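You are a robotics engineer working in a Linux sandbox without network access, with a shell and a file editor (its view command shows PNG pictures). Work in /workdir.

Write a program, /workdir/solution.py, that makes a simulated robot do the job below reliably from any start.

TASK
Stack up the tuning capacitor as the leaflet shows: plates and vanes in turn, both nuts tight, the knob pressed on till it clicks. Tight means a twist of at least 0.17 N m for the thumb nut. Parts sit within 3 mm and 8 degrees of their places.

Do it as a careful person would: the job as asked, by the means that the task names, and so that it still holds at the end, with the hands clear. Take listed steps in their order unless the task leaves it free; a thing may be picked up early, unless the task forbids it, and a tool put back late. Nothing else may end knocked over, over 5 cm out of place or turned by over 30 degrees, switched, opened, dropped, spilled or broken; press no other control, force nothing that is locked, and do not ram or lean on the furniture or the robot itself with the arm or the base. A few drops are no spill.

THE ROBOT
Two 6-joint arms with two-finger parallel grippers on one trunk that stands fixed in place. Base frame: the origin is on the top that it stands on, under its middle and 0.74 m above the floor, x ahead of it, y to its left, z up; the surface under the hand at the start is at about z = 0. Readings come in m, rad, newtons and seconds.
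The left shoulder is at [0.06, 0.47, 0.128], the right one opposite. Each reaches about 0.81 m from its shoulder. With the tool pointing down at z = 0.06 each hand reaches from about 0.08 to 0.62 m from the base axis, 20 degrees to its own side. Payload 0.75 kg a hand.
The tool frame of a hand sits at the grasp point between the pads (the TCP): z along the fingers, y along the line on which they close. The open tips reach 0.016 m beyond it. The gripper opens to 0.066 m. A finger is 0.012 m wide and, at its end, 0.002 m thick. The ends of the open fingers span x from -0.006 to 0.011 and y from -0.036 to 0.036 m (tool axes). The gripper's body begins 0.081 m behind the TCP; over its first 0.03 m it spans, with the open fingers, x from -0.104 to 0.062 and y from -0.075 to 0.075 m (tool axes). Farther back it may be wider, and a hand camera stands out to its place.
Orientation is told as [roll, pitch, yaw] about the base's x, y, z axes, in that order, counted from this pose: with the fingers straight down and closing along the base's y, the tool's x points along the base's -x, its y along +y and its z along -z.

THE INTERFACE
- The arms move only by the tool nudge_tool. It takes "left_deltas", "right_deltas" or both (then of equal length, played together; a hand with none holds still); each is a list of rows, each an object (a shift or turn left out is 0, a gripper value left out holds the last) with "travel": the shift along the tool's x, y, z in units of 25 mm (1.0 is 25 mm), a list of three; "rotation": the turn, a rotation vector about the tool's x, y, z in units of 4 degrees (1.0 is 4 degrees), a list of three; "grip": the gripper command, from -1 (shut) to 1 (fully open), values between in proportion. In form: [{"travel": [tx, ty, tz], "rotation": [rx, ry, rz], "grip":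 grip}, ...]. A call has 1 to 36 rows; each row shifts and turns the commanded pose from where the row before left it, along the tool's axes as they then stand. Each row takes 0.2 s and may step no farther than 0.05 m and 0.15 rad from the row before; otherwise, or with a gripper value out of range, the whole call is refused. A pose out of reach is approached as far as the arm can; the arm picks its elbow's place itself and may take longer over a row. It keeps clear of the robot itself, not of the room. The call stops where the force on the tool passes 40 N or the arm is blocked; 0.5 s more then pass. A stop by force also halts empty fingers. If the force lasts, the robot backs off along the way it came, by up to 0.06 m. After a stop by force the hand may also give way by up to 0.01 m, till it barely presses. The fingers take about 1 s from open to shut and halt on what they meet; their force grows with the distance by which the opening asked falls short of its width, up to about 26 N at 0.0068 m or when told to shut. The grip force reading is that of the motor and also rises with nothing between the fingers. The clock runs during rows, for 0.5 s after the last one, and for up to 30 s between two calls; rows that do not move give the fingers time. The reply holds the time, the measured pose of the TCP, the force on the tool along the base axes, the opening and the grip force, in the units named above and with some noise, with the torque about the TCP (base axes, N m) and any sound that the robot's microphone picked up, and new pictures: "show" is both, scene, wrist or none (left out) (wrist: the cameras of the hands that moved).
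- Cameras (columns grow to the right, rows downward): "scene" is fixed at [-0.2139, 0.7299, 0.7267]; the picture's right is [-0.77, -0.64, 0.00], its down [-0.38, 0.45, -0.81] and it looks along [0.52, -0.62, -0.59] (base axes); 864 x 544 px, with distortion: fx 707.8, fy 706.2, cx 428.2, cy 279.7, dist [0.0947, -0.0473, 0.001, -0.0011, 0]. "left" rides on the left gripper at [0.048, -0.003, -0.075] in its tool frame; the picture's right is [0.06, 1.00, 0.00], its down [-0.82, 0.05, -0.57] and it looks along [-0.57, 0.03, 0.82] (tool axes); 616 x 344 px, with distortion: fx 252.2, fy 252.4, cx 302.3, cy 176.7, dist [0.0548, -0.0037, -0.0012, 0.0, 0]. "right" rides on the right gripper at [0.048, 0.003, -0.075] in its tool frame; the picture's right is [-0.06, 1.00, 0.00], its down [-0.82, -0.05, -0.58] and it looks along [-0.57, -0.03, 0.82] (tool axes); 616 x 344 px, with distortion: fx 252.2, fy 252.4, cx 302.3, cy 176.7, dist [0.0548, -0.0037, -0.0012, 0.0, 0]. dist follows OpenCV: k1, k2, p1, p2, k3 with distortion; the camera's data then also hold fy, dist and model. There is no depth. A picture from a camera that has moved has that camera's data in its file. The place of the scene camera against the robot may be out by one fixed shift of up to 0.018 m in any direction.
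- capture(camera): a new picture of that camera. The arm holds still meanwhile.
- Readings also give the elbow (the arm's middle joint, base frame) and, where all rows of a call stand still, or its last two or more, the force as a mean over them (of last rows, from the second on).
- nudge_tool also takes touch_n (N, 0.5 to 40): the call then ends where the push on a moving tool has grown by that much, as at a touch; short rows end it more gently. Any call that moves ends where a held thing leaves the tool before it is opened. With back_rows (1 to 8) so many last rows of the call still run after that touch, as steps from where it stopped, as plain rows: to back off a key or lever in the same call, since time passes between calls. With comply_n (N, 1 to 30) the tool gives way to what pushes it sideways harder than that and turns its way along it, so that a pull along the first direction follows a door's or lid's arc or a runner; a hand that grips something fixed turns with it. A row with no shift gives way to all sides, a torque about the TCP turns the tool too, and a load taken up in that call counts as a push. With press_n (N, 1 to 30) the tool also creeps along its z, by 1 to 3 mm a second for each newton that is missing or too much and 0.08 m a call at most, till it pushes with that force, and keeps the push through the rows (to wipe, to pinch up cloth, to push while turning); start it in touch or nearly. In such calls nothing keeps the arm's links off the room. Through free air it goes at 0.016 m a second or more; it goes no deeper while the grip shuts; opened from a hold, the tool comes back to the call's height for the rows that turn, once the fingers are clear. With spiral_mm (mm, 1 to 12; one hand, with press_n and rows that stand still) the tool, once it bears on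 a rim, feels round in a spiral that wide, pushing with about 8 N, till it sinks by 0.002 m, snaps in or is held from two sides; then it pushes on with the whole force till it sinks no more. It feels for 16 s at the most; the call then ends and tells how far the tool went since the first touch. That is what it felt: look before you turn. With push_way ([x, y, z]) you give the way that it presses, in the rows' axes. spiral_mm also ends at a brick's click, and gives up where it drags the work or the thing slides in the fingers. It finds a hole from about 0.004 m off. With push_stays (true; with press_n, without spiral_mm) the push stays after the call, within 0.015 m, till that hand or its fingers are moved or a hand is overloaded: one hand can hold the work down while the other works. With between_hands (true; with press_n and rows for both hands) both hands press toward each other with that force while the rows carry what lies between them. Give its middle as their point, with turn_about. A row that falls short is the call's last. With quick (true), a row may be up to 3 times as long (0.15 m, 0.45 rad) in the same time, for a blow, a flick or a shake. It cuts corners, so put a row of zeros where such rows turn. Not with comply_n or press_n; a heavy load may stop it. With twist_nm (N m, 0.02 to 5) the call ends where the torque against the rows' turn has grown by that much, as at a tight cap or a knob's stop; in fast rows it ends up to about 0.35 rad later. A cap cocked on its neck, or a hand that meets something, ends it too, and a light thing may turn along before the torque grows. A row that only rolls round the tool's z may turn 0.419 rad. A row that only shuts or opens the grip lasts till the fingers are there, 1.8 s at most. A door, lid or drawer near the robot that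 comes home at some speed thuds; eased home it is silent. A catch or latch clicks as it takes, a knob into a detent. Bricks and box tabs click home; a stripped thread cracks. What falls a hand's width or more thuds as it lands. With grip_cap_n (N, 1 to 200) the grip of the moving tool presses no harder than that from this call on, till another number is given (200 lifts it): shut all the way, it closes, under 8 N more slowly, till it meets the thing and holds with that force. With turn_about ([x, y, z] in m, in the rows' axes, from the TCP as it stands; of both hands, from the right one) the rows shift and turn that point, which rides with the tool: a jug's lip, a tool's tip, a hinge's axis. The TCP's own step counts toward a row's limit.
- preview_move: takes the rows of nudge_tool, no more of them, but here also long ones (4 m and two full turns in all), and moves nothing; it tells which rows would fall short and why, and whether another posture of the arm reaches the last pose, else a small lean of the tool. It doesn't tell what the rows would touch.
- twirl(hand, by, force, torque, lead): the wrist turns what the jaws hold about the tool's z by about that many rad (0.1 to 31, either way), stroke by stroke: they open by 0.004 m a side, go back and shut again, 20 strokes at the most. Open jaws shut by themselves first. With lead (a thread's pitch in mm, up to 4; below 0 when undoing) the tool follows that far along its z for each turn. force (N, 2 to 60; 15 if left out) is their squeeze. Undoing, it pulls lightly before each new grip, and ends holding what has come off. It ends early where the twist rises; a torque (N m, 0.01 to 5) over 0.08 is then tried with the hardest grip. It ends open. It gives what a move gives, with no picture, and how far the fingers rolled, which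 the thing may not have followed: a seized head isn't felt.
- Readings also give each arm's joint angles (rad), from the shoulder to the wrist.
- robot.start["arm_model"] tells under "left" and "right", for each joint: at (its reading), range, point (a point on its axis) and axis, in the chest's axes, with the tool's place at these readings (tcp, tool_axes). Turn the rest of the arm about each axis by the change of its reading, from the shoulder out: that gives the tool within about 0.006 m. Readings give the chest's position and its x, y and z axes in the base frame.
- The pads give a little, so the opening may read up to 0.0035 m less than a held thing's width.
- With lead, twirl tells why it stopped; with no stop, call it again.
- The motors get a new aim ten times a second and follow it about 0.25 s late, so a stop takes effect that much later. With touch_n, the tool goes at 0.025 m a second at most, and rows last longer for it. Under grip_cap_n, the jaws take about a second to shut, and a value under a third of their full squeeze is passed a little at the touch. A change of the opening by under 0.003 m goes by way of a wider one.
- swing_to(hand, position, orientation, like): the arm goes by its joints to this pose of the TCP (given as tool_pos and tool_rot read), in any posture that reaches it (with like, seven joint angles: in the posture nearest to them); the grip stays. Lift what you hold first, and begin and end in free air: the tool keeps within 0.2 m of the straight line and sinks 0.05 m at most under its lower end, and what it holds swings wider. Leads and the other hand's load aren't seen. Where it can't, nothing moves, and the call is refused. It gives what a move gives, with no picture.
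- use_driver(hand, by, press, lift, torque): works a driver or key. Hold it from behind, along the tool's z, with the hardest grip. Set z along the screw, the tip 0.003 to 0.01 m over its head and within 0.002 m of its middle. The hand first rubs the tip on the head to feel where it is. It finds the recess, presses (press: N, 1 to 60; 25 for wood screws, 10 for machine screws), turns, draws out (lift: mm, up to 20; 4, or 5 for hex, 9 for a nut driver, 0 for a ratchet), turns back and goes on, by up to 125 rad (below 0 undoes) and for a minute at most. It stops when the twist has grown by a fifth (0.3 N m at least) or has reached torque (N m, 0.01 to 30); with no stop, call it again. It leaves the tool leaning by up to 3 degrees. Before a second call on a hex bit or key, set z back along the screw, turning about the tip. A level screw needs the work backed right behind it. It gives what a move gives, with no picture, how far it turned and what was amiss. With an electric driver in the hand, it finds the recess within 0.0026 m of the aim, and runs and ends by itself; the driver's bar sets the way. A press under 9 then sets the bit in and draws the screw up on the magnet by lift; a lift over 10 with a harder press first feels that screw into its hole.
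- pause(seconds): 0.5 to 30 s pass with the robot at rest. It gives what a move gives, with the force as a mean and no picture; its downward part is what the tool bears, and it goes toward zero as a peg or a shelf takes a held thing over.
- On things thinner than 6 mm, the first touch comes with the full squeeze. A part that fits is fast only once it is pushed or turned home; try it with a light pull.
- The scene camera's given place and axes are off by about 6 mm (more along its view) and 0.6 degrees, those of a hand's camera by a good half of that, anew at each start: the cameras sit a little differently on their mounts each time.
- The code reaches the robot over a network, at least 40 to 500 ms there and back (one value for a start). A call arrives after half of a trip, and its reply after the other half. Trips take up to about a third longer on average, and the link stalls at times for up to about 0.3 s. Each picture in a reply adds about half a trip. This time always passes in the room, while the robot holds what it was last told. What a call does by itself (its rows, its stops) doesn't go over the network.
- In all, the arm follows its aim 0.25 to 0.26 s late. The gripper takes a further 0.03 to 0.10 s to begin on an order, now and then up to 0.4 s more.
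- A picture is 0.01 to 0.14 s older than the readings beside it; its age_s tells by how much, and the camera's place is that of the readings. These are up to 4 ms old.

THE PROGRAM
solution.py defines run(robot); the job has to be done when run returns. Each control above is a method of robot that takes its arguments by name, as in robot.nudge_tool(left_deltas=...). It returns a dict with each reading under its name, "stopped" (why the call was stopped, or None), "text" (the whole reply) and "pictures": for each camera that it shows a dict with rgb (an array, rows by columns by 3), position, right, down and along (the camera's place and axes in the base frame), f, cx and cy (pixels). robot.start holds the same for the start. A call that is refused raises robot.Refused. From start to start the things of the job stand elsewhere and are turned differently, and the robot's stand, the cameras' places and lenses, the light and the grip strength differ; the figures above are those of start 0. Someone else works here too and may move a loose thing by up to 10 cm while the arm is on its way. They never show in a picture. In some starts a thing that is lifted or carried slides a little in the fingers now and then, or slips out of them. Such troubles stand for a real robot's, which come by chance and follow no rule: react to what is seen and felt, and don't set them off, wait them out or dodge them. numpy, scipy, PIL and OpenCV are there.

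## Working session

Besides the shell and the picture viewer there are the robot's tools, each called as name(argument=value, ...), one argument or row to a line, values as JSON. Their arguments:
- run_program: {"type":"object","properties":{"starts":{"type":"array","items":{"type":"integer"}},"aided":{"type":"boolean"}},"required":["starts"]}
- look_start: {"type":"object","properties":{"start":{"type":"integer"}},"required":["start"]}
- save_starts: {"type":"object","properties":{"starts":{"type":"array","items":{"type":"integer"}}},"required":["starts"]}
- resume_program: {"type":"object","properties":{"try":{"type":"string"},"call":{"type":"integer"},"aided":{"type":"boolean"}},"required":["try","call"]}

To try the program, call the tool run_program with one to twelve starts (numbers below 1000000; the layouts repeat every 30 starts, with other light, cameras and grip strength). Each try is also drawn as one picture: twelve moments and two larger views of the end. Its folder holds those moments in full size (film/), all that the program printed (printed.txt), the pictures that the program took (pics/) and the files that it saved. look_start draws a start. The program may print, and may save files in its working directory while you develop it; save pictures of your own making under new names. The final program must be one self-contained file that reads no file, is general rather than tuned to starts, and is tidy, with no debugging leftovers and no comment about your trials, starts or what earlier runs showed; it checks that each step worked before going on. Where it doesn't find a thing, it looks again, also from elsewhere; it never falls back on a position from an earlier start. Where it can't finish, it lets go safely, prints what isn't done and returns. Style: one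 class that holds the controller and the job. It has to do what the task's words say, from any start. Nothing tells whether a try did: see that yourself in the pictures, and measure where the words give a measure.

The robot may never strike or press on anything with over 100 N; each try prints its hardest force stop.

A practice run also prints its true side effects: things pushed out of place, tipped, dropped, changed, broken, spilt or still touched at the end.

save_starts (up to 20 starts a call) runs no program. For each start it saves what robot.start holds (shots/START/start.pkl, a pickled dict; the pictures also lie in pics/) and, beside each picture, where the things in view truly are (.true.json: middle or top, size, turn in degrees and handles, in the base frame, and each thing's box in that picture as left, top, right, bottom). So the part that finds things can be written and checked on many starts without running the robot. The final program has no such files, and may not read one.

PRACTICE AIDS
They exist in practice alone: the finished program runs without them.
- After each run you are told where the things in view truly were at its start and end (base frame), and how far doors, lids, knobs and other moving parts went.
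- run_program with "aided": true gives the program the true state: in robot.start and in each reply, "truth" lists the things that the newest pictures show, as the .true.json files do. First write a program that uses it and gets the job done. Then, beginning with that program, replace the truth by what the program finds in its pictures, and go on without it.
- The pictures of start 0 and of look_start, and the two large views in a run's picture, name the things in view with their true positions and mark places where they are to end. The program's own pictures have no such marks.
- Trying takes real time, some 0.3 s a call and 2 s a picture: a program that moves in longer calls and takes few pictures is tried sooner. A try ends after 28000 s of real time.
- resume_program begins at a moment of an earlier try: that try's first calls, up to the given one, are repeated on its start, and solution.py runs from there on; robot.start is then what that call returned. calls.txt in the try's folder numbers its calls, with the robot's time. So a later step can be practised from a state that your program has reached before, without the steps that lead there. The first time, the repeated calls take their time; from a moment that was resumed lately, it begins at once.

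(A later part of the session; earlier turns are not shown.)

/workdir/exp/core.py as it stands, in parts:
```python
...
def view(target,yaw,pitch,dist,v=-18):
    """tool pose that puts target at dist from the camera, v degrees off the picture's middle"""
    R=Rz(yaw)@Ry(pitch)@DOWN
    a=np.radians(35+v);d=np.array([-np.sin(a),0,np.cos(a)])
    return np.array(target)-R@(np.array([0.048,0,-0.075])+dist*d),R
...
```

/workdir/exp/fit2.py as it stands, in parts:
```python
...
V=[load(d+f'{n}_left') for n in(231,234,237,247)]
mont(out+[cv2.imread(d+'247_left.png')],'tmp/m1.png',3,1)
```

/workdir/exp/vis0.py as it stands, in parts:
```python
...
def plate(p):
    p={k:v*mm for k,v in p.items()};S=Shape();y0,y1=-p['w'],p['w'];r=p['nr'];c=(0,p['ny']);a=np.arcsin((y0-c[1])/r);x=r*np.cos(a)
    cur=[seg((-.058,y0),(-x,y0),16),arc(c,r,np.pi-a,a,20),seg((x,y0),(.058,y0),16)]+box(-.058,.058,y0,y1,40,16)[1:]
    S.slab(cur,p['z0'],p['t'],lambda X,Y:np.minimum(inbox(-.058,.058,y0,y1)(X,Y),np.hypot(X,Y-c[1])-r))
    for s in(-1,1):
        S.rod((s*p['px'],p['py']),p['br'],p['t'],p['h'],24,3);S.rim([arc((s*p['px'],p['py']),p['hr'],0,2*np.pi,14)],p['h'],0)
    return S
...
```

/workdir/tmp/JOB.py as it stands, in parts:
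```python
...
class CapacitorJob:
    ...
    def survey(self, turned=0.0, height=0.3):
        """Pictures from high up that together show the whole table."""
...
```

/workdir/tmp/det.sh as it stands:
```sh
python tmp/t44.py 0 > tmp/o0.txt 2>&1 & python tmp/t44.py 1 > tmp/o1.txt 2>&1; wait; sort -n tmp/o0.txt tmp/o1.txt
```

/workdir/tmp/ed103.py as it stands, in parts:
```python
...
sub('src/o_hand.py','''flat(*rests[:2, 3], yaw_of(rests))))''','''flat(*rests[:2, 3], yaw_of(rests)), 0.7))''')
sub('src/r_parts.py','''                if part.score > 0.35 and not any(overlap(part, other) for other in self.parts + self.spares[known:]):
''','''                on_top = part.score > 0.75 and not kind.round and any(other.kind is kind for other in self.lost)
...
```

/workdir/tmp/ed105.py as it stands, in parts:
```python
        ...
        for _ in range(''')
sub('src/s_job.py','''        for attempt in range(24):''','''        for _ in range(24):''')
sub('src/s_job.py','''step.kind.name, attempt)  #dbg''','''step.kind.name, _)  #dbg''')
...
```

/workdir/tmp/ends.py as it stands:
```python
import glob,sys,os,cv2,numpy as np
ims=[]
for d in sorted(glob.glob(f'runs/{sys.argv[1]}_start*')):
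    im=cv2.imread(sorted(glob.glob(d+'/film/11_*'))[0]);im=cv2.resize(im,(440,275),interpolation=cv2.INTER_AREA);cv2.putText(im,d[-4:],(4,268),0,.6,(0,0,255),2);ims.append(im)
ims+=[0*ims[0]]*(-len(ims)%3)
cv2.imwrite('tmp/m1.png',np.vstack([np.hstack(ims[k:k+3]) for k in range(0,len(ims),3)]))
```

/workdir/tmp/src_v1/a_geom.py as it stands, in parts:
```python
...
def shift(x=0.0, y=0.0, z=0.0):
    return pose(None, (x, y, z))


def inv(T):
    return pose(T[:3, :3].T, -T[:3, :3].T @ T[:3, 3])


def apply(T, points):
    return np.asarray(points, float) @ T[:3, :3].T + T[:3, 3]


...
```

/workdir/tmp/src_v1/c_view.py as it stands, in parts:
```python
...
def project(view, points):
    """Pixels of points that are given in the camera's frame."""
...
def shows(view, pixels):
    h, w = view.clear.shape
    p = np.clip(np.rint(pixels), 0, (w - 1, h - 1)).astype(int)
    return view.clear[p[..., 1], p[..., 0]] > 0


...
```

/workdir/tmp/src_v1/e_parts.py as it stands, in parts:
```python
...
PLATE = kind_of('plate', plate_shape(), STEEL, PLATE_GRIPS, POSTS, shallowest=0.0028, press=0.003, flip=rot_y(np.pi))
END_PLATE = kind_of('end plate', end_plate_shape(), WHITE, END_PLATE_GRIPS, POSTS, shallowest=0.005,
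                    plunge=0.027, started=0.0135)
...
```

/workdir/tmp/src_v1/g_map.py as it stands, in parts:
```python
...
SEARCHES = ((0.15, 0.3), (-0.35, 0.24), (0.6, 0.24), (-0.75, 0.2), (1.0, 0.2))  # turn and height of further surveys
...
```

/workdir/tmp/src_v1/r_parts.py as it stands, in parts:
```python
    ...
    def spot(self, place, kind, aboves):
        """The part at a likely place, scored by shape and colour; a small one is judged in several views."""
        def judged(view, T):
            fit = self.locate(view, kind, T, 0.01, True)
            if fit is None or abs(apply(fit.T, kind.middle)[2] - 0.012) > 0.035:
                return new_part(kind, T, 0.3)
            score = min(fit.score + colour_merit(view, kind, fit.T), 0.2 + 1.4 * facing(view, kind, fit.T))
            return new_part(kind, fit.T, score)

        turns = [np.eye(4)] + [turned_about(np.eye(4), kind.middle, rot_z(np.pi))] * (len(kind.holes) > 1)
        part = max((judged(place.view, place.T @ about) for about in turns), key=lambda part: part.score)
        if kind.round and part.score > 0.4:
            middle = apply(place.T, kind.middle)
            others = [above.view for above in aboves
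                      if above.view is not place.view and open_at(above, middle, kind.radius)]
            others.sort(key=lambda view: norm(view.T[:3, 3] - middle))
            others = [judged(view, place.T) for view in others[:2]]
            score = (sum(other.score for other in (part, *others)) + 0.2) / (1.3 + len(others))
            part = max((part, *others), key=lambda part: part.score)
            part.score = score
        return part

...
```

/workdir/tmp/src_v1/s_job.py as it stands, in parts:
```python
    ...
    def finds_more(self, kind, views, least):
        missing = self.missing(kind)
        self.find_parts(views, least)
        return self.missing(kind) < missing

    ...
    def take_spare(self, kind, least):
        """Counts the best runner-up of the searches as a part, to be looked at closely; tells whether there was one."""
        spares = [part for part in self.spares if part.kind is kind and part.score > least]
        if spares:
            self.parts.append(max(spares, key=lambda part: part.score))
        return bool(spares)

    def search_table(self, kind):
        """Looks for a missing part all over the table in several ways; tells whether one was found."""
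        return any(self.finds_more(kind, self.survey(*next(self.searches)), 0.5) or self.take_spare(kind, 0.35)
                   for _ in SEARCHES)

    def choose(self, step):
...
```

```bash
cd /workdir && cat sub.py final.py; cat > tmp/ed106.py <<'E'
def rep(f,a,b):
    s=open(f).read();assert s.count(a)==1,(f,a,s.count(a));open(f,'w').write(s.replace(a,b))
rep('src/r_parts.py','''        """The part at a likely place, scored by shape and colour; a small one is judged in several views."""
''','''        """The part at a likely place, scored by shape and colour; a small one is judged in several views.

        A gleaming plate looks much like the end plate, which therefore has to show whole and unlike a plate.
        """
''')
rep('src/r_parts.py','''        if kind.round and part.score > 0.4:
            middle''','''        if kind is END_PLATE and part.score > 0.4:
            shown = shows(place.view, project(place.view, apply(inv(place.view.T) @ part.T, kind.points))).mean()
            instead = Record(view=place.view, T=place.T @ shift(*(kind.middle - PLATE.middle)[:2]))
            part.score -= 0.3 * (1 - shown) + max(0.0, self.spot(instead, PLATE, aboves).score - 0.6)
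        if kind.round and part.score > 0.4:
            middle''')
rep('src/s_job.py','''        return any(self.finds_more(kind, self.survey(*next(self.searches)), 0.5) or self.take_spare(kind, 0.35)
                   for _ in SEARCHES)
''','''        for _ in SEARCHES:
            if kind is PLATE:  # it may have been taken for the end plate, so that is sought anew as well
                self.spares += [part for part in self.parts if part.kind is END_PLATE]
                self.parts = [part for part in self.parts if part.kind is not END_PLATE]
            if self.finds_more(kind, self.survey(*next(self.searches)), 0.5) or self.take_spare(kind, 0.35):
                return True
        return False
''')
E
python tmp/ed106.py; time bash tmp/det.sh
```

```text
def sub(f,a,b):
    f='/workdir/src/'+f if '/' not in f else f
    s=open(f).read(); assert s.count(a)==1,(f,s.count(a),a); open(f,'w').write(s.replace(a,b))
import glob,re,ast,sys
s=''.join(open(f).read() for f in sorted(glob.glob('/workdir/src/*.py')))
s=''.join(l for l in s.splitlines(True) if not l.rstrip().endswith('#dbg')).replace(', **self.dbg_show','')
s=re.sub(r'\n\n\n+(    [^\n])',r'\n\n\1',s).rstrip('\n')+'\n\n\ndef run(robot):\n    CapacitorJob(robot).run()\n'
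open('/workdir/solution.py','w').write(s);t=ast.parse(s)
for w in ('dbg','.say','self.log','.tag','truth','open(','pickle','.all '): 
    if w in s: print('LEFTOVER',w,[l for l in s.splitlines() if w in l][:3])
names=[n.name for n in ast.walk(t) if isinstance(n,ast.FunctionDef)]+[x.id for n in t.body if isinstance(n,ast.Assign) for x in ast.walk(n.targets[0]) if isinstance(x,ast.Name)]+[a.asname or a.name for n in t.body if isinstance(n,(ast.Import,ast.ImportFrom)) for a in n.names]
used={n.id for n in ast.walk(t) if isinstance(n,ast.Name) and isinstance(n.ctx,ast.Load)}|{n.attr for n in ast.walk(t) if isinstance(n,ast.Attribute) and isinstance(n.ctx,ast.Load)}
print('unused',[n for n in names if n not in used])
print('attrs never read',{n.attr for n in ast.walk(t) if isinstance(n,ast.Attribute)}-used,{k.arg for n in ast.walk(t) if isinstance(n,ast.Call) and getattr(n.func,'id','') in('Record','dict') for k in n.keywords}-used)
for f in ast.walk(t):
    if isinstance(f,ast.FunctionDef):
        ld={n.id for n in ast.walk(f) if isinstance(n,ast.Name) and isinstance(n.ctx,ast.Load)}
        un=({n.id for n in ast.walk(f) if isinstance(n,ast.Name)}|{a.arg for a in f.args.args})-ld-{'_','self'}
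        if un: print('local unused',f.name,un)
L=s.splitlines();print(len(L),'lines; >120:',sum(len(l)>120 for l in L),'>130:',sum(len(l)>130 for l in L))
332   n=13 14s | 0.86/0.00 | 0.77/0.00 | 0.90/0.00  
335   n=13 15s | 0.83/0.00 | 0.90/0.00 | 0.85/0.00  
339   n=13 14s | 0.96/0.00 | 0.78/0.00 | 0.93/0.00  
343   n=13 14s | 0.99/0.00 | 0.89/0.30 | 0.90/0.00  MISS plate
344   n=13 13s | 0.97/0.00 | 0.87/0.00 | 0.89/0.00  
351   n=13 16s | 0.97/0.00 | 0.86/0.00 | 0.79/0.00  
358   n=13 15s | 0.98/0.00 | 0.86/0.00 | 0.96/0.00  
359   n=13 14s | 0.98/0.00 | 0.90/0.00 | 0.89/0.00  
1020  n=13 15s | 0.79/0.35 | 0.83/0.00 | 0.88/0.00  
1023  n=13 15s | 0.81/0.00 | 0.92/0.00 | 0.89/0.00  MISS thumb nut
1027  n=13 14s | 0.87/0.00 | 0.96/0.00 | 0.91/0.00  
1032  n=13 10s | 0.96/0.00 | 0.84/0.00 | 0.89/0.00  
1034  n=13 13s | 0.86/0.00 | 0.76/0.00 | 0.87/0.00  
1038  n=13 15s | 0.90/0.00 | 0.90/0.00 | 0.91/0.00  
1041  n=13 12s | 0.97/0.00 | 0.87/0.00 | 0.93/0.00  
1044  n=13 14s | 0.88/0.00 | 0.90/0.00 | 0.89/0.00  
2011  n=13 15s | 0.85/0.00 | 0.92/0.00 | 0.95/0.00  
2014  n=13 16s | 0.81/0.00 | 0.79/0.30 | 0.79/0.30  
2015  n=13 11s | 0.93/0.00 | 0.95/0.00 | 0.96/0.00  
2016  n=13 13s | 1.00/0.00 | 0.92/0.00 | 0.96/0.00  
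2018  n=13 12s | 0.99/0.00 | 0.85/0.00 | 0.86/0.00  
2019  n=13 14s | 0.91/0.00 | 0.82/0.00 | 0.93/0.00  
2025  n=13 14s | 1.00/0.00 | 0.87/0.00 | 0.85/0.00  
2026  n=13 19s | 0.77/0.53 | 0.78/0.30 | 0.85/0.00  
2029  n=13 11s | 0.97/0.00 | 0.83/0.00 | 0.82/0.00  
2032  n=13 10s | 0.95/0.00 | 0.89/0.00 | 0.88/0.00  
2033  n=13 11s | 0.99/0.00 | 0.90/0.00 | 0.93/0.00  MISS thumb nut
2035  n=13 11s | 0.99/0.00 | 0.84/0.00 | 0.76/0.30  
2036  n=13 10s | 0.96/0.00 | 0.88/0.00 | 0.80/0.00  
2037  n=13 13s | 0.87/0.00 | 0.93/0.00 | 0.92/0.00  
real	3m37.445s
user	6m48.066s
sys	0m2.009s
```

```bash
cd /workdir && python final.py && cp solution.py tmp/final_v2.py && rm -rf tmp/src_v2 && cp -r src tmp/src_v2 && diff tmp/final_v1.py solution.py; df -h /workdir | tail -1
```

```text
unused ['__init__']
attrs never read set() {None}
2530 lines; >120: 0 >130: 0
2302c2302,2305
<         """The part at a likely place, scored by shape and colour; a small one is judged in several views."""
---
>         """The part at a likely place, scored by shape and colour; a small one is judged in several views.
> 
>         A gleaming plate looks much like the end plate, which therefore has to show whole and unlike a plate.
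>         """
2311a2315,2318
>         if kind is END_PLATE and part.score > 0.4:
>             shown = shows(place.view, project(place.view, apply(inv(place.view.T) @ part.T, kind.points))).mean()
>             instead = Record(view=place.view, T=place.T @ shift(*(kind.middle - PLATE.middle)[:2]))
>             part.score -= 0.3 * (1 - shown) + max(0.0, self.spot(instead, PLATE, aboves).score - 0.6)
2415,2416c2422,2428
<         return any(self.finds_more(kind, self.survey(*next(self.searches)), 0.5) or self.take_spare(kind, 0.35)
<                    for _ in SEARCHES)
---
>         for _ in SEARCHES:
>             if kind is PLATE:  # it may have been taken for the end plate, so that is sought anew as well
>                 self.spares += [part for part in self.parts if part.kind is END_PLATE]
>                 self.parts = [part for part in self.parts if part.kind is not END_PLATE]
>             if self.finds_more(kind, self.survey(*next(self.searches)), 0.5) or self.take_spare(kind, 0.35):
>                 return True
>         return False
/dev/vda        252G  3.1G   79G   4% /
```

run_program(
  starts=[2026,3016,3002,3010,3011,3013,3017,3020],
)

```text
start 2026: the program ran to its end; ended at 1201 s after 455 calls; force stops 0; side effects: none; picture: runs/039_start2026/film.png
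truly, at the start (base frame, m): capacitor base middle [0.391, 0.051, 0.051], turned 83.0 degrees; notched plate middle [0.243, 0.141, 0.006], turned -162.0 degrees; notched plate middle [0.21, 0.491, 0.019], turned 93.0 degrees; notched plate middle [0.142, 0.282, 0.015], turned -8.0 degrees; notched plate middle [0.423, 0.431, 0.019], turned 80.0 degrees; ceramic end plate middle [0.374, 0.324, 0.02], turned 178.0 degrees; brass vane middle [0.531, -0.246, 0.006], turned -66.0 degrees; brass vane middle [0.193, 0.039, 0.006], turned 84.0 degrees; brass vane middle [0.308, -0.142, 0.015], turned -15.0 degrees; brass vane middle [0.101, -0.264, 0.006], turned -172.0 degrees; red collar middle [0.096, 0.112, 0.005], turned 68.0 degrees; thumb nut middle [0.269, 0.016, 0.007], turned -143.0 degrees; thumb nut middle [0.142, -0.122, 0.007], turned 25.0 degrees; fluted black knob middle [0.126, -0.345, 0.01], turned 85.0 degrees; leaflet middle [0.588, 0.091, 0.133], turned -88.0 degrees; vane board middle [0.32, -0.21, 0.005], turned -90.0 degrees
truly, at the end (base frame, m): capacitor base middle [0.283, 0.005, 0.051], turned 68.0 degrees; notched plate middle [0.27, 0.01, 0.029], turned 69.0 degrees; notched plate middle [0.27, 0.01, 0.064], turned 68.0 degrees; notched plate middle [0.27, 0.01, 0.041], turned 69.0 degrees; notched plate middle [0.27, 0.01, 0.053], turned 69.0 degrees; ceramic end plate middle [0.282, 0.005, 0.074], turned 68.0 degrees; brass vane middle [0.299, 0.014, 0.029], turned 68.0 degrees; brass vane middle [0.3, 0.013, 0.041], turned 67.0 degrees; brass vane middle [0.299, 0.013, 0.064], turned 68.0 degrees; brass vane middle [0.299, 0.013, 0.053], turned 68.0 degrees; red collar middle [0.294, 0.0, 0.083], turned 103.0 degrees; thumb nut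 middle [0.287, 0.054, 0.085], turned 118.0 degrees; thumb nut middle [0.252, -0.035, 0.085], turned -137.0 degrees; fluted black knob middle [0.294, 0.0, 0.1], turned 93.0 degrees; blue test lead middle [0.319, -0.41, 0.003]; yellow test lead middle [0.322, 0.49, 0.003]
Done: stacked, both nuts tight, the knob clicked on.

start 3016: the program ran to its end; ended at 1511 s after 553 calls; force stops 1, the hardest at 46 N; side effects: none; picture: runs/039_start3016/film.png
truly, at the start (base frame, m): capacitor base middle [0.391, 0.052, 0.051], turned 84.0 degrees; notched plate middle [0.243, 0.141, 0.006], turned -162.0 degrees; notched plate middle [0.209, 0.491, 0.019], turned 93.0 degrees; notched plate middle [0.142, 0.282, 0.015], turned -8.0 degrees; notched plate middle [0.423, 0.431, 0.019], turned 80.0 degrees; ceramic end plate middle [0.374, 0.324, 0.02], turned 178.0 degrees; brass vane middle [0.531, -0.246, 0.006], turned -66.0 degrees; brass vane middle [0.193, 0.039, 0.006], turned 84.0 degrees; brass vane middle [0.308, -0.142, 0.015], turned -15.0 degrees; brass vane middle [0.101, -0.264, 0.006], turned -172.0 degrees; red collar middle [0.096, 0.112, 0.005], turned 68.0 degrees; thumb nut middle [0.269, 0.016, 0.007], turned -143.0 degrees; thumb nut middle [0.142, -0.122, 0.007], turned 25.0 degrees; fluted black knob middle [0.126, -0.344, 0.01], turned 85.0 degrees; vane board middle [0.32, -0.21, 0.005], turned -90.0 degrees; leaflet middle [0.588, 0.091, 0.133], turned -88.0 degrees
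truly, at the end (base frame, m): capacitor base middle [0.298, 0.003, 0.051], turned 75.0 degrees; notched plate middle [0.285, 0.007, 0.029], turned 75.0 degrees; notched plate middle [0.285, 0.007, 0.041], turned 75.0 degrees; notched plate middle [0.285, 0.007, 0.053], turned 75.0 degrees; notched plate middle [0.285, 0.007, 0.064], turned 75.0 degrees; ceramic end plate middle [0.298, 0.002, 0.074], turned 75.0 degrees; brass vane middle [0.314, 0.014, 0.064], turned 75.0 degrees; brass vane middle [0.313, 0.013, 0.041], turned 75.0 degrees; brass vane middle [0.313, 0.014, 0.029], turned 75.0 degrees; brass vane middle [0.314, 0.013, 0.053], turned 75.0 degrees; red collar middle [0.31, 0.0, 0.083], turned 84.0 degrees; thumb nut middle [0.297, 0.053, 0.085], turned 111.0 degrees; thumb nut middle [0.272, -0.04, 0.085], turned -138.0 degrees; fluted black knob middle [0.31, 0.0, 0.1], turned 102.0 degrees; blue test lead middle [0.319, -0.41, 0.003]; yellow test lead middle [0.322, 0.49, 0.003]
The thumb nut slipped out of the left hand.
Done: stacked, both nuts tight, the knob clicked on.

start 3002: the program ran to its end; ended at 1257 s after 489 calls; force stops 0; side effects: none; picture: runs/039_start3002/film.png
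truly, at the start (base frame, m): capacitor base middle [0.378, 0.002, 0.051], turned -164.0 degrees; notched plate middle [0.337, 0.329, 0.02], turned -88.0 degrees; notched plate middle [0.167, 0.362, 0.006], turned -93.0 degrees; notched plate middle [0.279, 0.121, 0.006], turned 1.0 degrees; notched plate middle [0.43, 0.383, 0.019], turned 134.0 degrees; ceramic end plate middle [0.296, 0.216, 0.02], turned 12.0 degrees; brass vane middle [0.373, -0.148, 0.015], turned -1.0 degrees; brass vane middle [0.32, -0.386, 0.016], turned 97.0 degrees; brass vane middle [0.195, -0.042, 0.006], turned 77.0 degrees; brass vane middle [0.405, -0.377, 0.015], turned -4.0 degrees; red collar middle [0.347, -0.231, 0.014], turned 176.0 degrees; thumb nut middle [0.509, -0.258, 0.008], turned -61.0 degrees; thumb nut middle [0.149, 0.116, 0.007], turned -134.0 degrees; fluted black knob middle [0.154, -0.306, 0.01], turned -81.0 degrees; vane board middle [0.36, -0.267, 0.005], turned -90.0 degrees; plate board middle [0.343, 0.289, 0.008], turned -86.0 degrees
truly, at the end (base frame, m): capacitor base middle [0.266, -0.004, 0.051], turned -161.0 degrees; notched plate middle [0.27, -0.017, 0.053], turned -161.0 degrees; notched plate middle [0.27, -0.017, 0.064], turned -161.0 degrees; notched plate middle [0.27, -0.017, 0.041], turned -161.0 degrees; notched plate middle [0.27, -0.017, 0.029], turned -161.0 degrees; ceramic end plate middle [0.266, -0.005, 0.074], turned -161.0 degrees; brass vane middle [0.249, 0.003, 0.064], turned -161.0 degrees; brass vane middle [0.248, 0.003, 0.041], turned -161.0 degrees; brass vane middle [0.249, 0.003, 0.053], turned -161.0 degrees; brass vane middle [0.249, 0.003, 0.029], turned -161.0 degrees; red collar middle [0.262, 0.008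, 0.083], turned -135.0 degrees; thumb nut middle [0.225, -0.033, 0.085], turned -135.0 degrees; thumb nut middle [0.316, -0.002, 0.085], turned 36.0 degrees; fluted black knob middle [0.262, 0.007, 0.1], turned -122.0 degrees; yellow plug middle [0.246, 0.443, 0.007], turned -90.0 degrees; blue plug middle [0.246, -0.433, 0.007], turned -90.0 degrees
Done: stacked, both nuts tight, the knob clicked on.

start 3010: the program ran to its end; ended at 1095 s after 436 calls; force stops 0; side effects: none; picture: runs/039_start3010/film.png
truly, at the start (base frame, m): capacitor base middle [0.358, -0.115, 0.051], turned 151.0 degrees; notched plate middle [0.216, 0.254, 0.01], turned -89.0 degrees; notched plate middle [0.25, 0.107, 0.02], turned -140.0 degrees; notched plate middle [0.417, 0.027, 0.009], turned -11.0 degrees; notched plate middle [0.491, 0.309, 0.01], turned 13.0 degrees; ceramic end plate middle [0.451, 0.161, 0.02], turned 159.0 degrees; brass vane middle [0.35, -0.284, 0.015], turned 150.0 degrees; brass vane middle [0.462, -0.312, 0.015], turned -144.0 degrees; brass vane middle [0.144, -0.052, 0.006], turned -10.0 degrees; brass vane middle [0.154, -0.344, 0.006], turned 68.0 degrees; red collar middle [0.207, -0.167, 0.005], turned 58.0 degrees; thumb nut middle [0.365, -0.384, 0.016], turned -103.0 degrees; thumb nut middle [0.598, -0.392, 0.007], turned 154.0 degrees; fluted black knob middle [0.35, -0.494, 0.015], turned -8.0 degrees; red test lead middle [0.369, 0.48, 0.003]; yellow test lead middle [0.369, 0.37, 0.003]
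truly, at the end (base frame, m): capacitor base middle [0.285, -0.044, 0.051], turned 153.0 degrees; notched plate middle [0.278, -0.056, 0.064], turned 153.0 degrees; notched plate middle [0.278, -0.056, 0.029], turned 153.0 degrees; notched plate middle [0.278, -0.055, 0.053], turned 153.0 degrees; notched plate middle [0.278, -0.055, 0.041], turned 153.0 degrees; ceramic end plate middle [0.285, -0.044, 0.074], turned 153.0 degrees; brass vane middle [0.278, -0.026, 0.041], turned 153.0 degrees; brass vane middle [0.278, -0.026, 0.053], turned 151.0 degrees; brass vane middle [0.278, -0.026, 0.064], turned 152.0 degrees; red collar middle [0.29, -0.033, 0.083], turned 60.0 degrees; thumb nut middle [0.321, -0.078, 0.085], turned 102.0 degrees; thumb nut middle [0.236, -0.034, 0.085], turned 133.0 degrees; fluted black knob middle [0.29, -0.033, 0.1], turned 79.0 degrees; vane board middle [0.37, -0.36, 0.005], turned -90.0 degrees; yellow plug middle [0.246, 0.398, 0.007], turned -90.0 degrees; red plug middle [0.256, 0.453, 0.007], turned -90.0 degrees
Done: stacked, both nuts tight, the knob clicked on.

start 3011: the program ran to its end; ended at 1441 s after 513 calls; force stops 0; side effects: none; picture: runs/039_start3011/film.png
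truly, at the start (base frame, m): capacitor base middle [0.349, -0.072, 0.051], turned -97.0 degrees; notched plate middle [0.414, 0.229, 0.015], turned 87.0 degrees; notched plate middle [0.408, 0.095, 0.009], turned 178.0 degrees; notched plate middle [0.307, 0.134, 0.017], turned 86.0 degrees; notched plate middle [0.44, 0.382, 0.007], turned -175.0 degrees; ceramic end plate middle [0.33, 0.411, 0.01], turned 89.0 degrees; brass vane middle [0.48, -0.104, 0.006], turned 90.0 degrees; brass vane middle [0.476, -0.297, 0.015], turned -14.0 degrees; brass vane middle [0.518, -0.413, 0.012], turned 11.0 degrees; brass vane middle [0.175, -0.078, 0.006], turned 70.0 degrees; red collar middle [0.179, -0.257, 0.005], turned -48.0 degrees; thumb nut middle [0.284, -0.302, 0.016], turned -87.0 degrees; thumb nut middle [0.219, -0.353, 0.012], turned 88.0 degrees; fluted black knob middle [0.278, -0.428, 0.019], turned 30.0 degrees; plate board middle [0.355, 0.234, 0.008], turned -90.0 degrees; leaflet middle [0.637, -0.059, 0.133], turned -91.0 degrees
truly, at the end (base frame, m): capacitor base middle [0.287, -0.041, 0.051], turned -96.0 degrees; notched plate middle [0.3, -0.043, 0.041], turned -96.0 degrees; notched plate middle [0.3, -0.042, 0.064], turned -96.0 degrees; notched plate middle [0.3, -0.043, 0.029], turned -96.0 degrees; notched plate middle [0.3, -0.043, 0.053], turned -96.0 degrees; ceramic end plate middle [0.287, -0.04, 0.074], turned -96.0 degrees; brass vane middle [0.273, -0.053, 0.064], turned -96.0 degrees; brass vane middle [0.273, -0.054, 0.029], turned -96.0 degrees; brass vane middle [0.273, -0.053, 0.053], turned -97.0 degrees; brass vane middle [0.273, -0.053, 0.041], turned -96.0 degrees; thumb nut middle [0.306, 0.006, 0.085], turned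 162.0 degrees; thumb nut middle [0.295, -0.09, 0.085], turned -93.0 degrees; fluted black knob middle [0.275, -0.039, 0.1], turned 82.0 degrees; blue plug middle [0.246, -0.482, 0.007], turned -90.0 degrees; yellow test lead middle [0.369, 0.421, 0.003]; yellow plug middle [0.245, 0.448, 0.007], turned -90.0 degrees
Done: stacked, both nuts tight, the knob clicked on.

start 3013: the program ran to its end; ended at 1124 s after 457 calls; force stops 4, the hardest at 40 N; side effects: none; picture: runs/039_start3013/film.png
truly, at the start (base frame, m): capacitor base middle [0.35, 0.005, 0.051], turned -90.0 degrees; notched plate middle [0.412, 0.436, 0.008], turned -21.0 degrees; notched plate middle [0.182, 0.064, 0.006], turned -175.0 degrees; notched plate middle [0.201, 0.149, 0.01], turned -24.0 degrees; notched plate middle [0.277, 0.356, 0.019], turned 5.0 degrees; ceramic end plate middle [0.385, 0.167, 0.02], turned 123.0 degrees; brass vane middle [0.471, -0.12, 0.007], turned -133.0 degrees; brass vane middle [0.219, -0.207, 0.01], turned 87.0 degrees; brass vane middle [0.318, -0.301, 0.015], turned -86.0 degrees; brass vane middle [0.048, -0.29, 0.006], turned -135.0 degrees; red collar middle [0.377, -0.123, 0.005], turned 41.0 degrees; thumb nut middle [0.168, -0.042, 0.007], turned -137.0 degrees; thumb nut middle [0.2, -0.133, 0.007], turned 78.0 degrees; fluted black knob middle [0.272, -0.127, 0.015], turned -15.0 degrees; vane board middle [0.37, -0.26, 0.005], turned -90.0 degrees; plate board middle [0.37, 0.27, 0.008], turned -90.0 degrees
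truly, at the end (base frame, m): capacitor base middle [0.351, -0.002, 0.051], turned -89.0 degrees; notched plate middle [0.364, -0.002, 0.041], turned -89.0 degrees; notched plate middle [0.364, -0.002, 0.029], turned -89.0 degrees; notched plate middle [0.364, -0.002, 0.065], turned -89.0 degrees; notched plate middle [0.364, -0.002, 0.053], turned -89.0 degrees; ceramic end plate middle [0.352, -0.003, 0.074], turned -89.0 degrees; brass vane middle [0.339, -0.016, 0.029], turned -89.0 degrees; brass vane middle [0.338, -0.017, 0.053], turned -89.0 degrees; brass vane middle [0.338, -0.017, 0.041], turned -89.0 degrees; brass vane middle [0.339, -0.017, 0.064], turned -89.0 degrees; red collar middle [0.339, -0.002, 0.083], turned 154.0 degrees; thumb nut middle [0.364, 0.046, 0.085], turned 88.0 degrees; thumb nut middle [0.365, -0.05, 0.085], turned 14.0 degrees; fluted black knob middle [0.339, -0.002, 0.1], turned -78.0 degrees; blue plug middle [0.246, -0.432, 0.007], turned -90.0 degrees; blue test lead middle [0.37, -0.46, 0.003]
The vane slipped out of the right hand.
Done: stacked, both nuts tight, the knob clicked on.

start 3017: the program ran to its end; ended at 1072 s after 442 calls; force stops 1, the hardest at 40 N; side effects: none; picture: runs/039_start3017/film.png
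truly, at the start (base frame, m): capacitor base middle [0.297, -0.013, 0.051], turned 92.0 degrees; notched plate middle [0.193, 0.36, 0.018], turned -150.0 degrees; notched plate middle [0.336, 0.396, 0.008], turned -152.0 degrees; notched plate middle [0.253, 0.169, 0.015], turned 74.0 degrees; notched plate middle [0.404, 0.272, 0.021], turned 135.0 degrees; ceramic end plate middle [0.132, -0.095, 0.004], turned 130.0 degrees; brass vane middle [0.42, -0.156, 0.006], turned 19.0 degrees; brass vane middle [0.178, -0.29, 0.015], turned 28.0 degrees; brass vane middle [0.286, -0.269, 0.015], turned -90.0 degrees; brass vane middle [0.282, -0.363, 0.015], turned 57.0 degrees; red collar middle [0.258, -0.14, 0.005], turned -7.0 degrees; thumb nut middle [0.169, -0.004, 0.007], turned 104.0 degrees; thumb nut middle [0.406, -0.011, 0.007], turned -76.0 degrees; fluted black knob middle [0.305, -0.167, 0.01], turned 80.0 degrees; plate board middle [0.319, 0.229, 0.008], turned -89.0 degrees; vane board middle [0.296, -0.33, 0.005], turned -90.0 degrees
truly, at the end (base frame, m): capacitor base middle [0.296, -0.014, 0.051], turned 91.0 degrees; notched plate middle [0.283, -0.014, 0.053], turned 91.0 degrees; notched plate middle [0.283, -0.014, 0.029], turned 91.0 degrees; notched plate middle [0.283, -0.014, 0.041], turned 91.0 degrees; notched plate middle [0.283, -0.014, 0.064], turned 91.0 degrees; ceramic end plate middle [0.296, -0.014, 0.074], turned 91.0 degrees; brass vane middle [0.308, 0.001, 0.029], turned 91.0 degrees; brass vane middle [0.308, 0.0, 0.041], turned 91.0 degrees; brass vane middle [0.308, 0.0, 0.053], turned 91.0 degrees; brass vane middle [0.308, 0.0, 0.064], turned 92.0 degrees; red collar middle [0.308, -0.014, 0.083], turned 22.0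 degrees; thumb nut middle [0.284, -0.062, 0.085], turned 29.0 degrees; thumb nut middle [0.281, 0.034, 0.085], turned 152.0 degrees; fluted black knob middle [0.308, -0.014, 0.1], turned 112.0 degrees; yellow test lead middle [0.319, 0.421, 0.003]; vane board middle [0.296, -0.33, 0.005], turned -90.0 degrees
The plate slipped out of the left hand.
Done: stacked, both nuts tight, the knob clicked on.

start 3020: the program ran to its end; ended at 961 s after 411 calls; force stops 0; side effects: none; picture: runs/039_start3020/film.png
truly, at the start (base frame, m): capacitor base middle [0.213, 0.059, 0.051], turned 30.0 degrees; notched plate middle [0.256, 0.406, 0.022], turned -161.0 degrees; notched plate middle [0.249, 0.319, 0.022], turned 0.0 degrees; notched plate middle [0.286, 0.252, 0.02], turned -10.0 degrees; notched plate middle [0.375, 0.477, 0.012], turned 86.0 degrees; ceramic end plate middle [0.401, 0.279, 0.013], turned 87.0 degrees; brass vane middle [0.321, -0.118, 0.015], turned -18.0 degrees; brass vane middle [0.396, -0.248, 0.015], turned -88.0 degrees; brass vane middle [0.41, 0.074, 0.006], turned -65.0 degrees; brass vane middle [0.296, -0.27, 0.015], turned -169.0 degrees; red collar middle [0.092, -0.234, 0.005], turned -176.0 degrees; thumb nut middle [0.583, -0.204, 0.007], turned 116.0 degrees; thumb nut middle [0.192, -0.079, 0.011], turned -10.0 degrees; fluted black knob middle [0.13, -0.287, 0.01], turned 15.0 degrees; vane board middle [0.302, -0.202, 0.005], turned -88.0 degrees; plate board middle [0.32, 0.32, 0.008], turned -90.0 degrees
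truly, at the end (base frame, m): capacitor base middle [0.214, 0.059, 0.051], turned 29.0 degrees; notched plate middle [0.208, 0.071, 0.064], turned 29.0 degrees; notched plate middle [0.207, 0.071, 0.029], turned 29.0 degrees; notched plate middle [0.208, 0.071, 0.041], turned 29.0 degrees; notched plate middle [0.208, 0.071, 0.053], turned 29.0 degrees; ceramic end plate middle [0.214, 0.06, 0.074], turned 29.0 degrees; brass vane middle [0.233, 0.055, 0.053], turned 27.0 degrees; brass vane middle [0.232, 0.055, 0.064], turned 29.0 degrees; brass vane middle [0.232, 0.055, 0.029], turned 29.0 degrees; red collar middle [0.22, 0.048, 0.083], turned 168.0 degrees; thumb nut middle [0.165, 0.048, 0.085], turned 136.0 degrees; thumb nut middle [0.249, 0.095, 0.085], turned -125.0 degrees; fluted black knob middle [0.22, 0.049, 0.1], turned -45.0 degrees; blue test lead middle [0.319, -0.41, 0.003]; blue plug middle [0.196, -0.437, 0.007], turned -90.0 degrees; plate board middle [0.32, 0.32, 0.008], turned -90.0 degrees
Done: stacked, both nuts tight, the knob clicked on.
```

```bash
cd /workdir; python tmp/ends.py 039; for s in 3016 3013 3017; do echo $s; awk 'NF>4' runs/039_start$s/calls.txt | cut -c1-200 | head -20; done; ls runs/039_start3013/film
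```

```text
3016
3013
3017
00_0s.png
01_41s.png
02_80s.png
03_153s.png
04_218s.png
05_277s.png
06_386s.png
07_479s.png
08_664s.png
09_911s.png
10_1011s.png
11_1124s.png
```

View /workdir/tmp/m1.png

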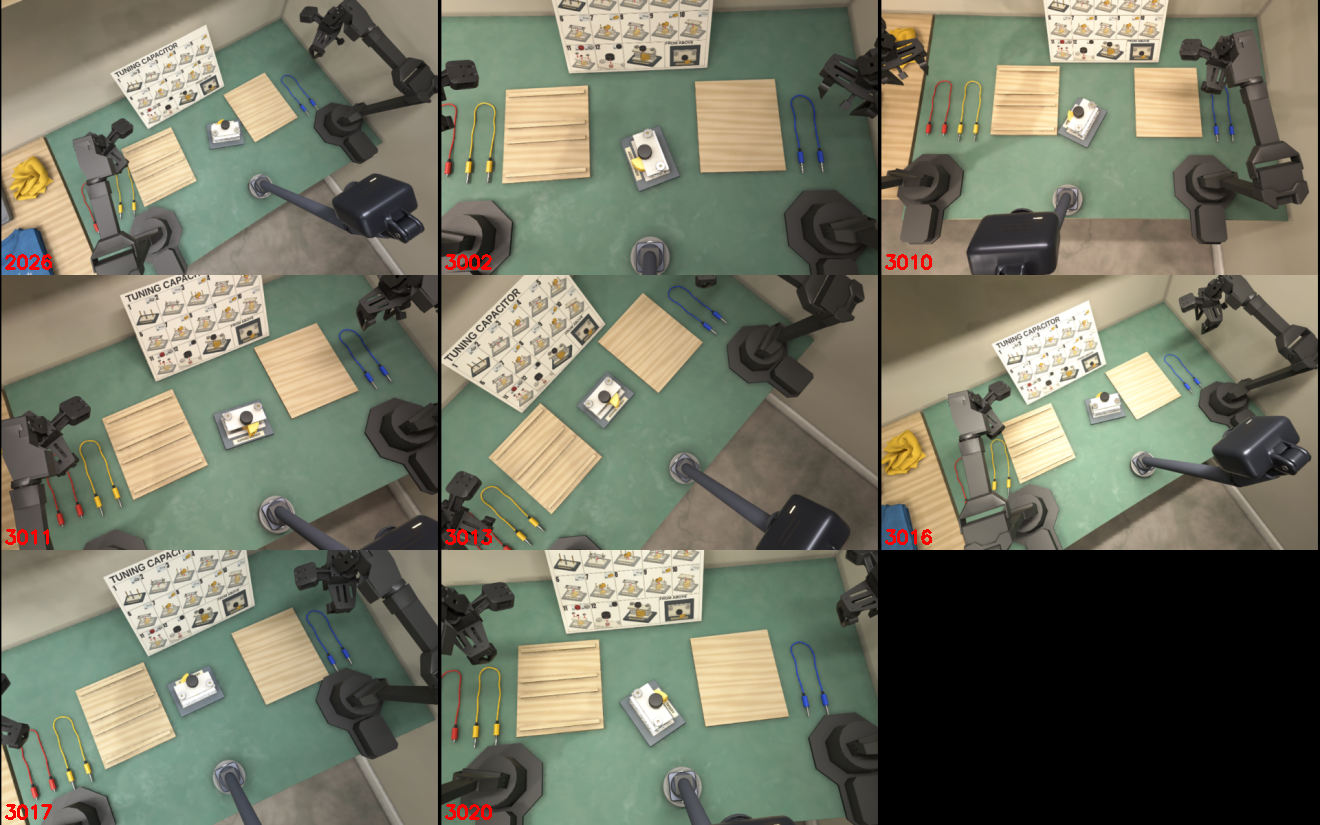

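```bash
cd /workdir && for s in 3013 3016 3017 3020; do echo -n "$s: "; awk '$4=="swing_to"{printf "%s@%d ", $1,$2}' runs/039_start$s/calls.txt; echo; done; ls runs/039_start3013/pics/*.png | xargs -n1 basename | sed 's/_left.png/L/;s/_right.png/R/' | tr '\n' ' '; echo; awk '$4=="preview_move"{printf "%s ", $1}' runs/039_start3013/calls.txt; echo; grep -h -B3 -A1 'STOPPED.*force' runs/029_*/trace.txt runs/028_*/trace.txt runs/032_*/trace.txt | cut -c1-170 | head -60
```

```text
3013: 3@3 5@6 39@164 155@452 211@580 214@584 216@586 219@591 324@840 329@847 335@861 341@874 347@886 352@893 396@1006 401@1015 407@1030 413@1041 418@1048 443@1101 450@1112 
3016: 3@3 5@6 58@198 115@357 343@898 348@905 354@920 360@934 366@948 371@958 396@1012 472@1346 477@1353 483@1367 489@1380 495@1394 500@1401 
3017: 3@3 5@6 84@248 145@388 323@808 328@815 334@830 340@839 345@846 389@958 394@965 400@980 406@994 412@1008 417@1016 
3020: 3@3 5@6 257@644 262@651 268@663 274@675 280@686 285@693 339@823 344@829 350@842 356@855 362@867 367@874 
000L 000R 000_scene.png 001L 002R 007L 009L 010L 011L 013L 014L 017R 019R 020R 022R 023R 024R 028R 033R 036R 039L 042L 045L 046L 059R 062R 065L 068L 071R 074R 078R 081R 084R 089R 090R 092R 097R 099R 102R 108R 110L 113L 118L 121L 126L 128L 134L 139L 141R 143R 147R 150R 153R 159R 161L 163L 169L 171L 173L 177L 180R 182R 187R 192R 193R 195R 199R 201R 204R 209R 211L 213L 219L 221L 225L 231L 233L 237L 239L 241L 246L 248R 249R 251R 252R 254R 256R 257R 259R 262R 267R 269R 271R 275R 278L 280L 285L 287L 289L 298L 302L 304R 305R 307R 312R 314R 317R 321R 323L 325L 331L 333L 340L 401L 403R 405R 411R 413R 420R 470R 471R 472R 473R 475R 480R 482R 491R 497R 503R 
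51 67 85 112 130 147 159 176 183 194 221 238 264 281 357 424 
68 268s locate plate (0.86 253 [0.2461 0.3181 0.0216] 0.78)
69 271s settle 1 [-2.0 -0.0 -2.9]
70 274s at grasp [-0.1280 -0.0949 0.2528] [1.2 -1.1 -0.7 -2.1 5.4 5.8] (-4.20 4.20 32.00)
71 275s STOPPED stopped in row 1 (left hand): the force on the tool passed its limit at 43 N (the readings are from after the stop); the commanded pose is now the measure
71 275s shut 0.0493 0.0443
--
242 791s plunged [-0.3 -0.7 -10.9 -0.4 -0.8 -12.2] 0.0017 (0.40 -0.80 0.40)
243 794s lowered -0.0020 [2.9 0.1 29.1 2.8 0.1 31.1] (-4.90 10.60 34.60)
245 796s load (0.60 234 [-1.6 -1.1 9.7 -121.6 -19.4 -10.8])
246 798s STOPPED stopped in row 8 (left hand): the force on the tool passed its limit at 50 N (the readings are from after the stop); the commanded pose is now the measur
246 798s lowered -0.0020 [-0.1 -0.7 41.7 -0.1 -1.0 42.9] (0.90 -2.10 4.50)
248 801s load (0.66 235 [-0.5 -0.3 0.7 -33.3 3.3 3.9])
249 803s STOPPED stopped in row 11 (left hand): the force on the tool passed its limit at 48 N (the readings are from after the stop); the commanded pose is now the measu
249 803s lowered -0.0020 [-0.2 -0.6 43.2 -0.2 -0.5 45.0] (0.50 -2.50 5.40)
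251 806s load (0.67 235 [-0.1 -0.1 1.1 2.7 -19.3 -2.9])
252 808s STOPPED stopped in row 10 (left hand): the force on the tool passed its limit at 47 N (the readings are from after the stop); the commanded pose is now the measu
252 808s lowered -0.0020 [-0.5 0.1 55.3 -0.6 0.1 57.4] (-0.90 0.40 3.80)
--
121 420s locate plate (0.87 248 [0.1934 0.3307 0.0065] 0.50)
122 422s settle 1 [-0.3 1.2 -2.3]
123 425s at grasp [-0.1016 0.0384 0.4174] [-0.9 -0.6 -1.1 2.2 -3.2 3.5] (-4.40 5.30 25.50)
124 426s STOPPED stopped in row 1 (left hand): the force on the tool passed its limit at 40 N (the readings are from after the stop); the commanded pose is now the measur
124 426s shut 0.0474 0.0443
```

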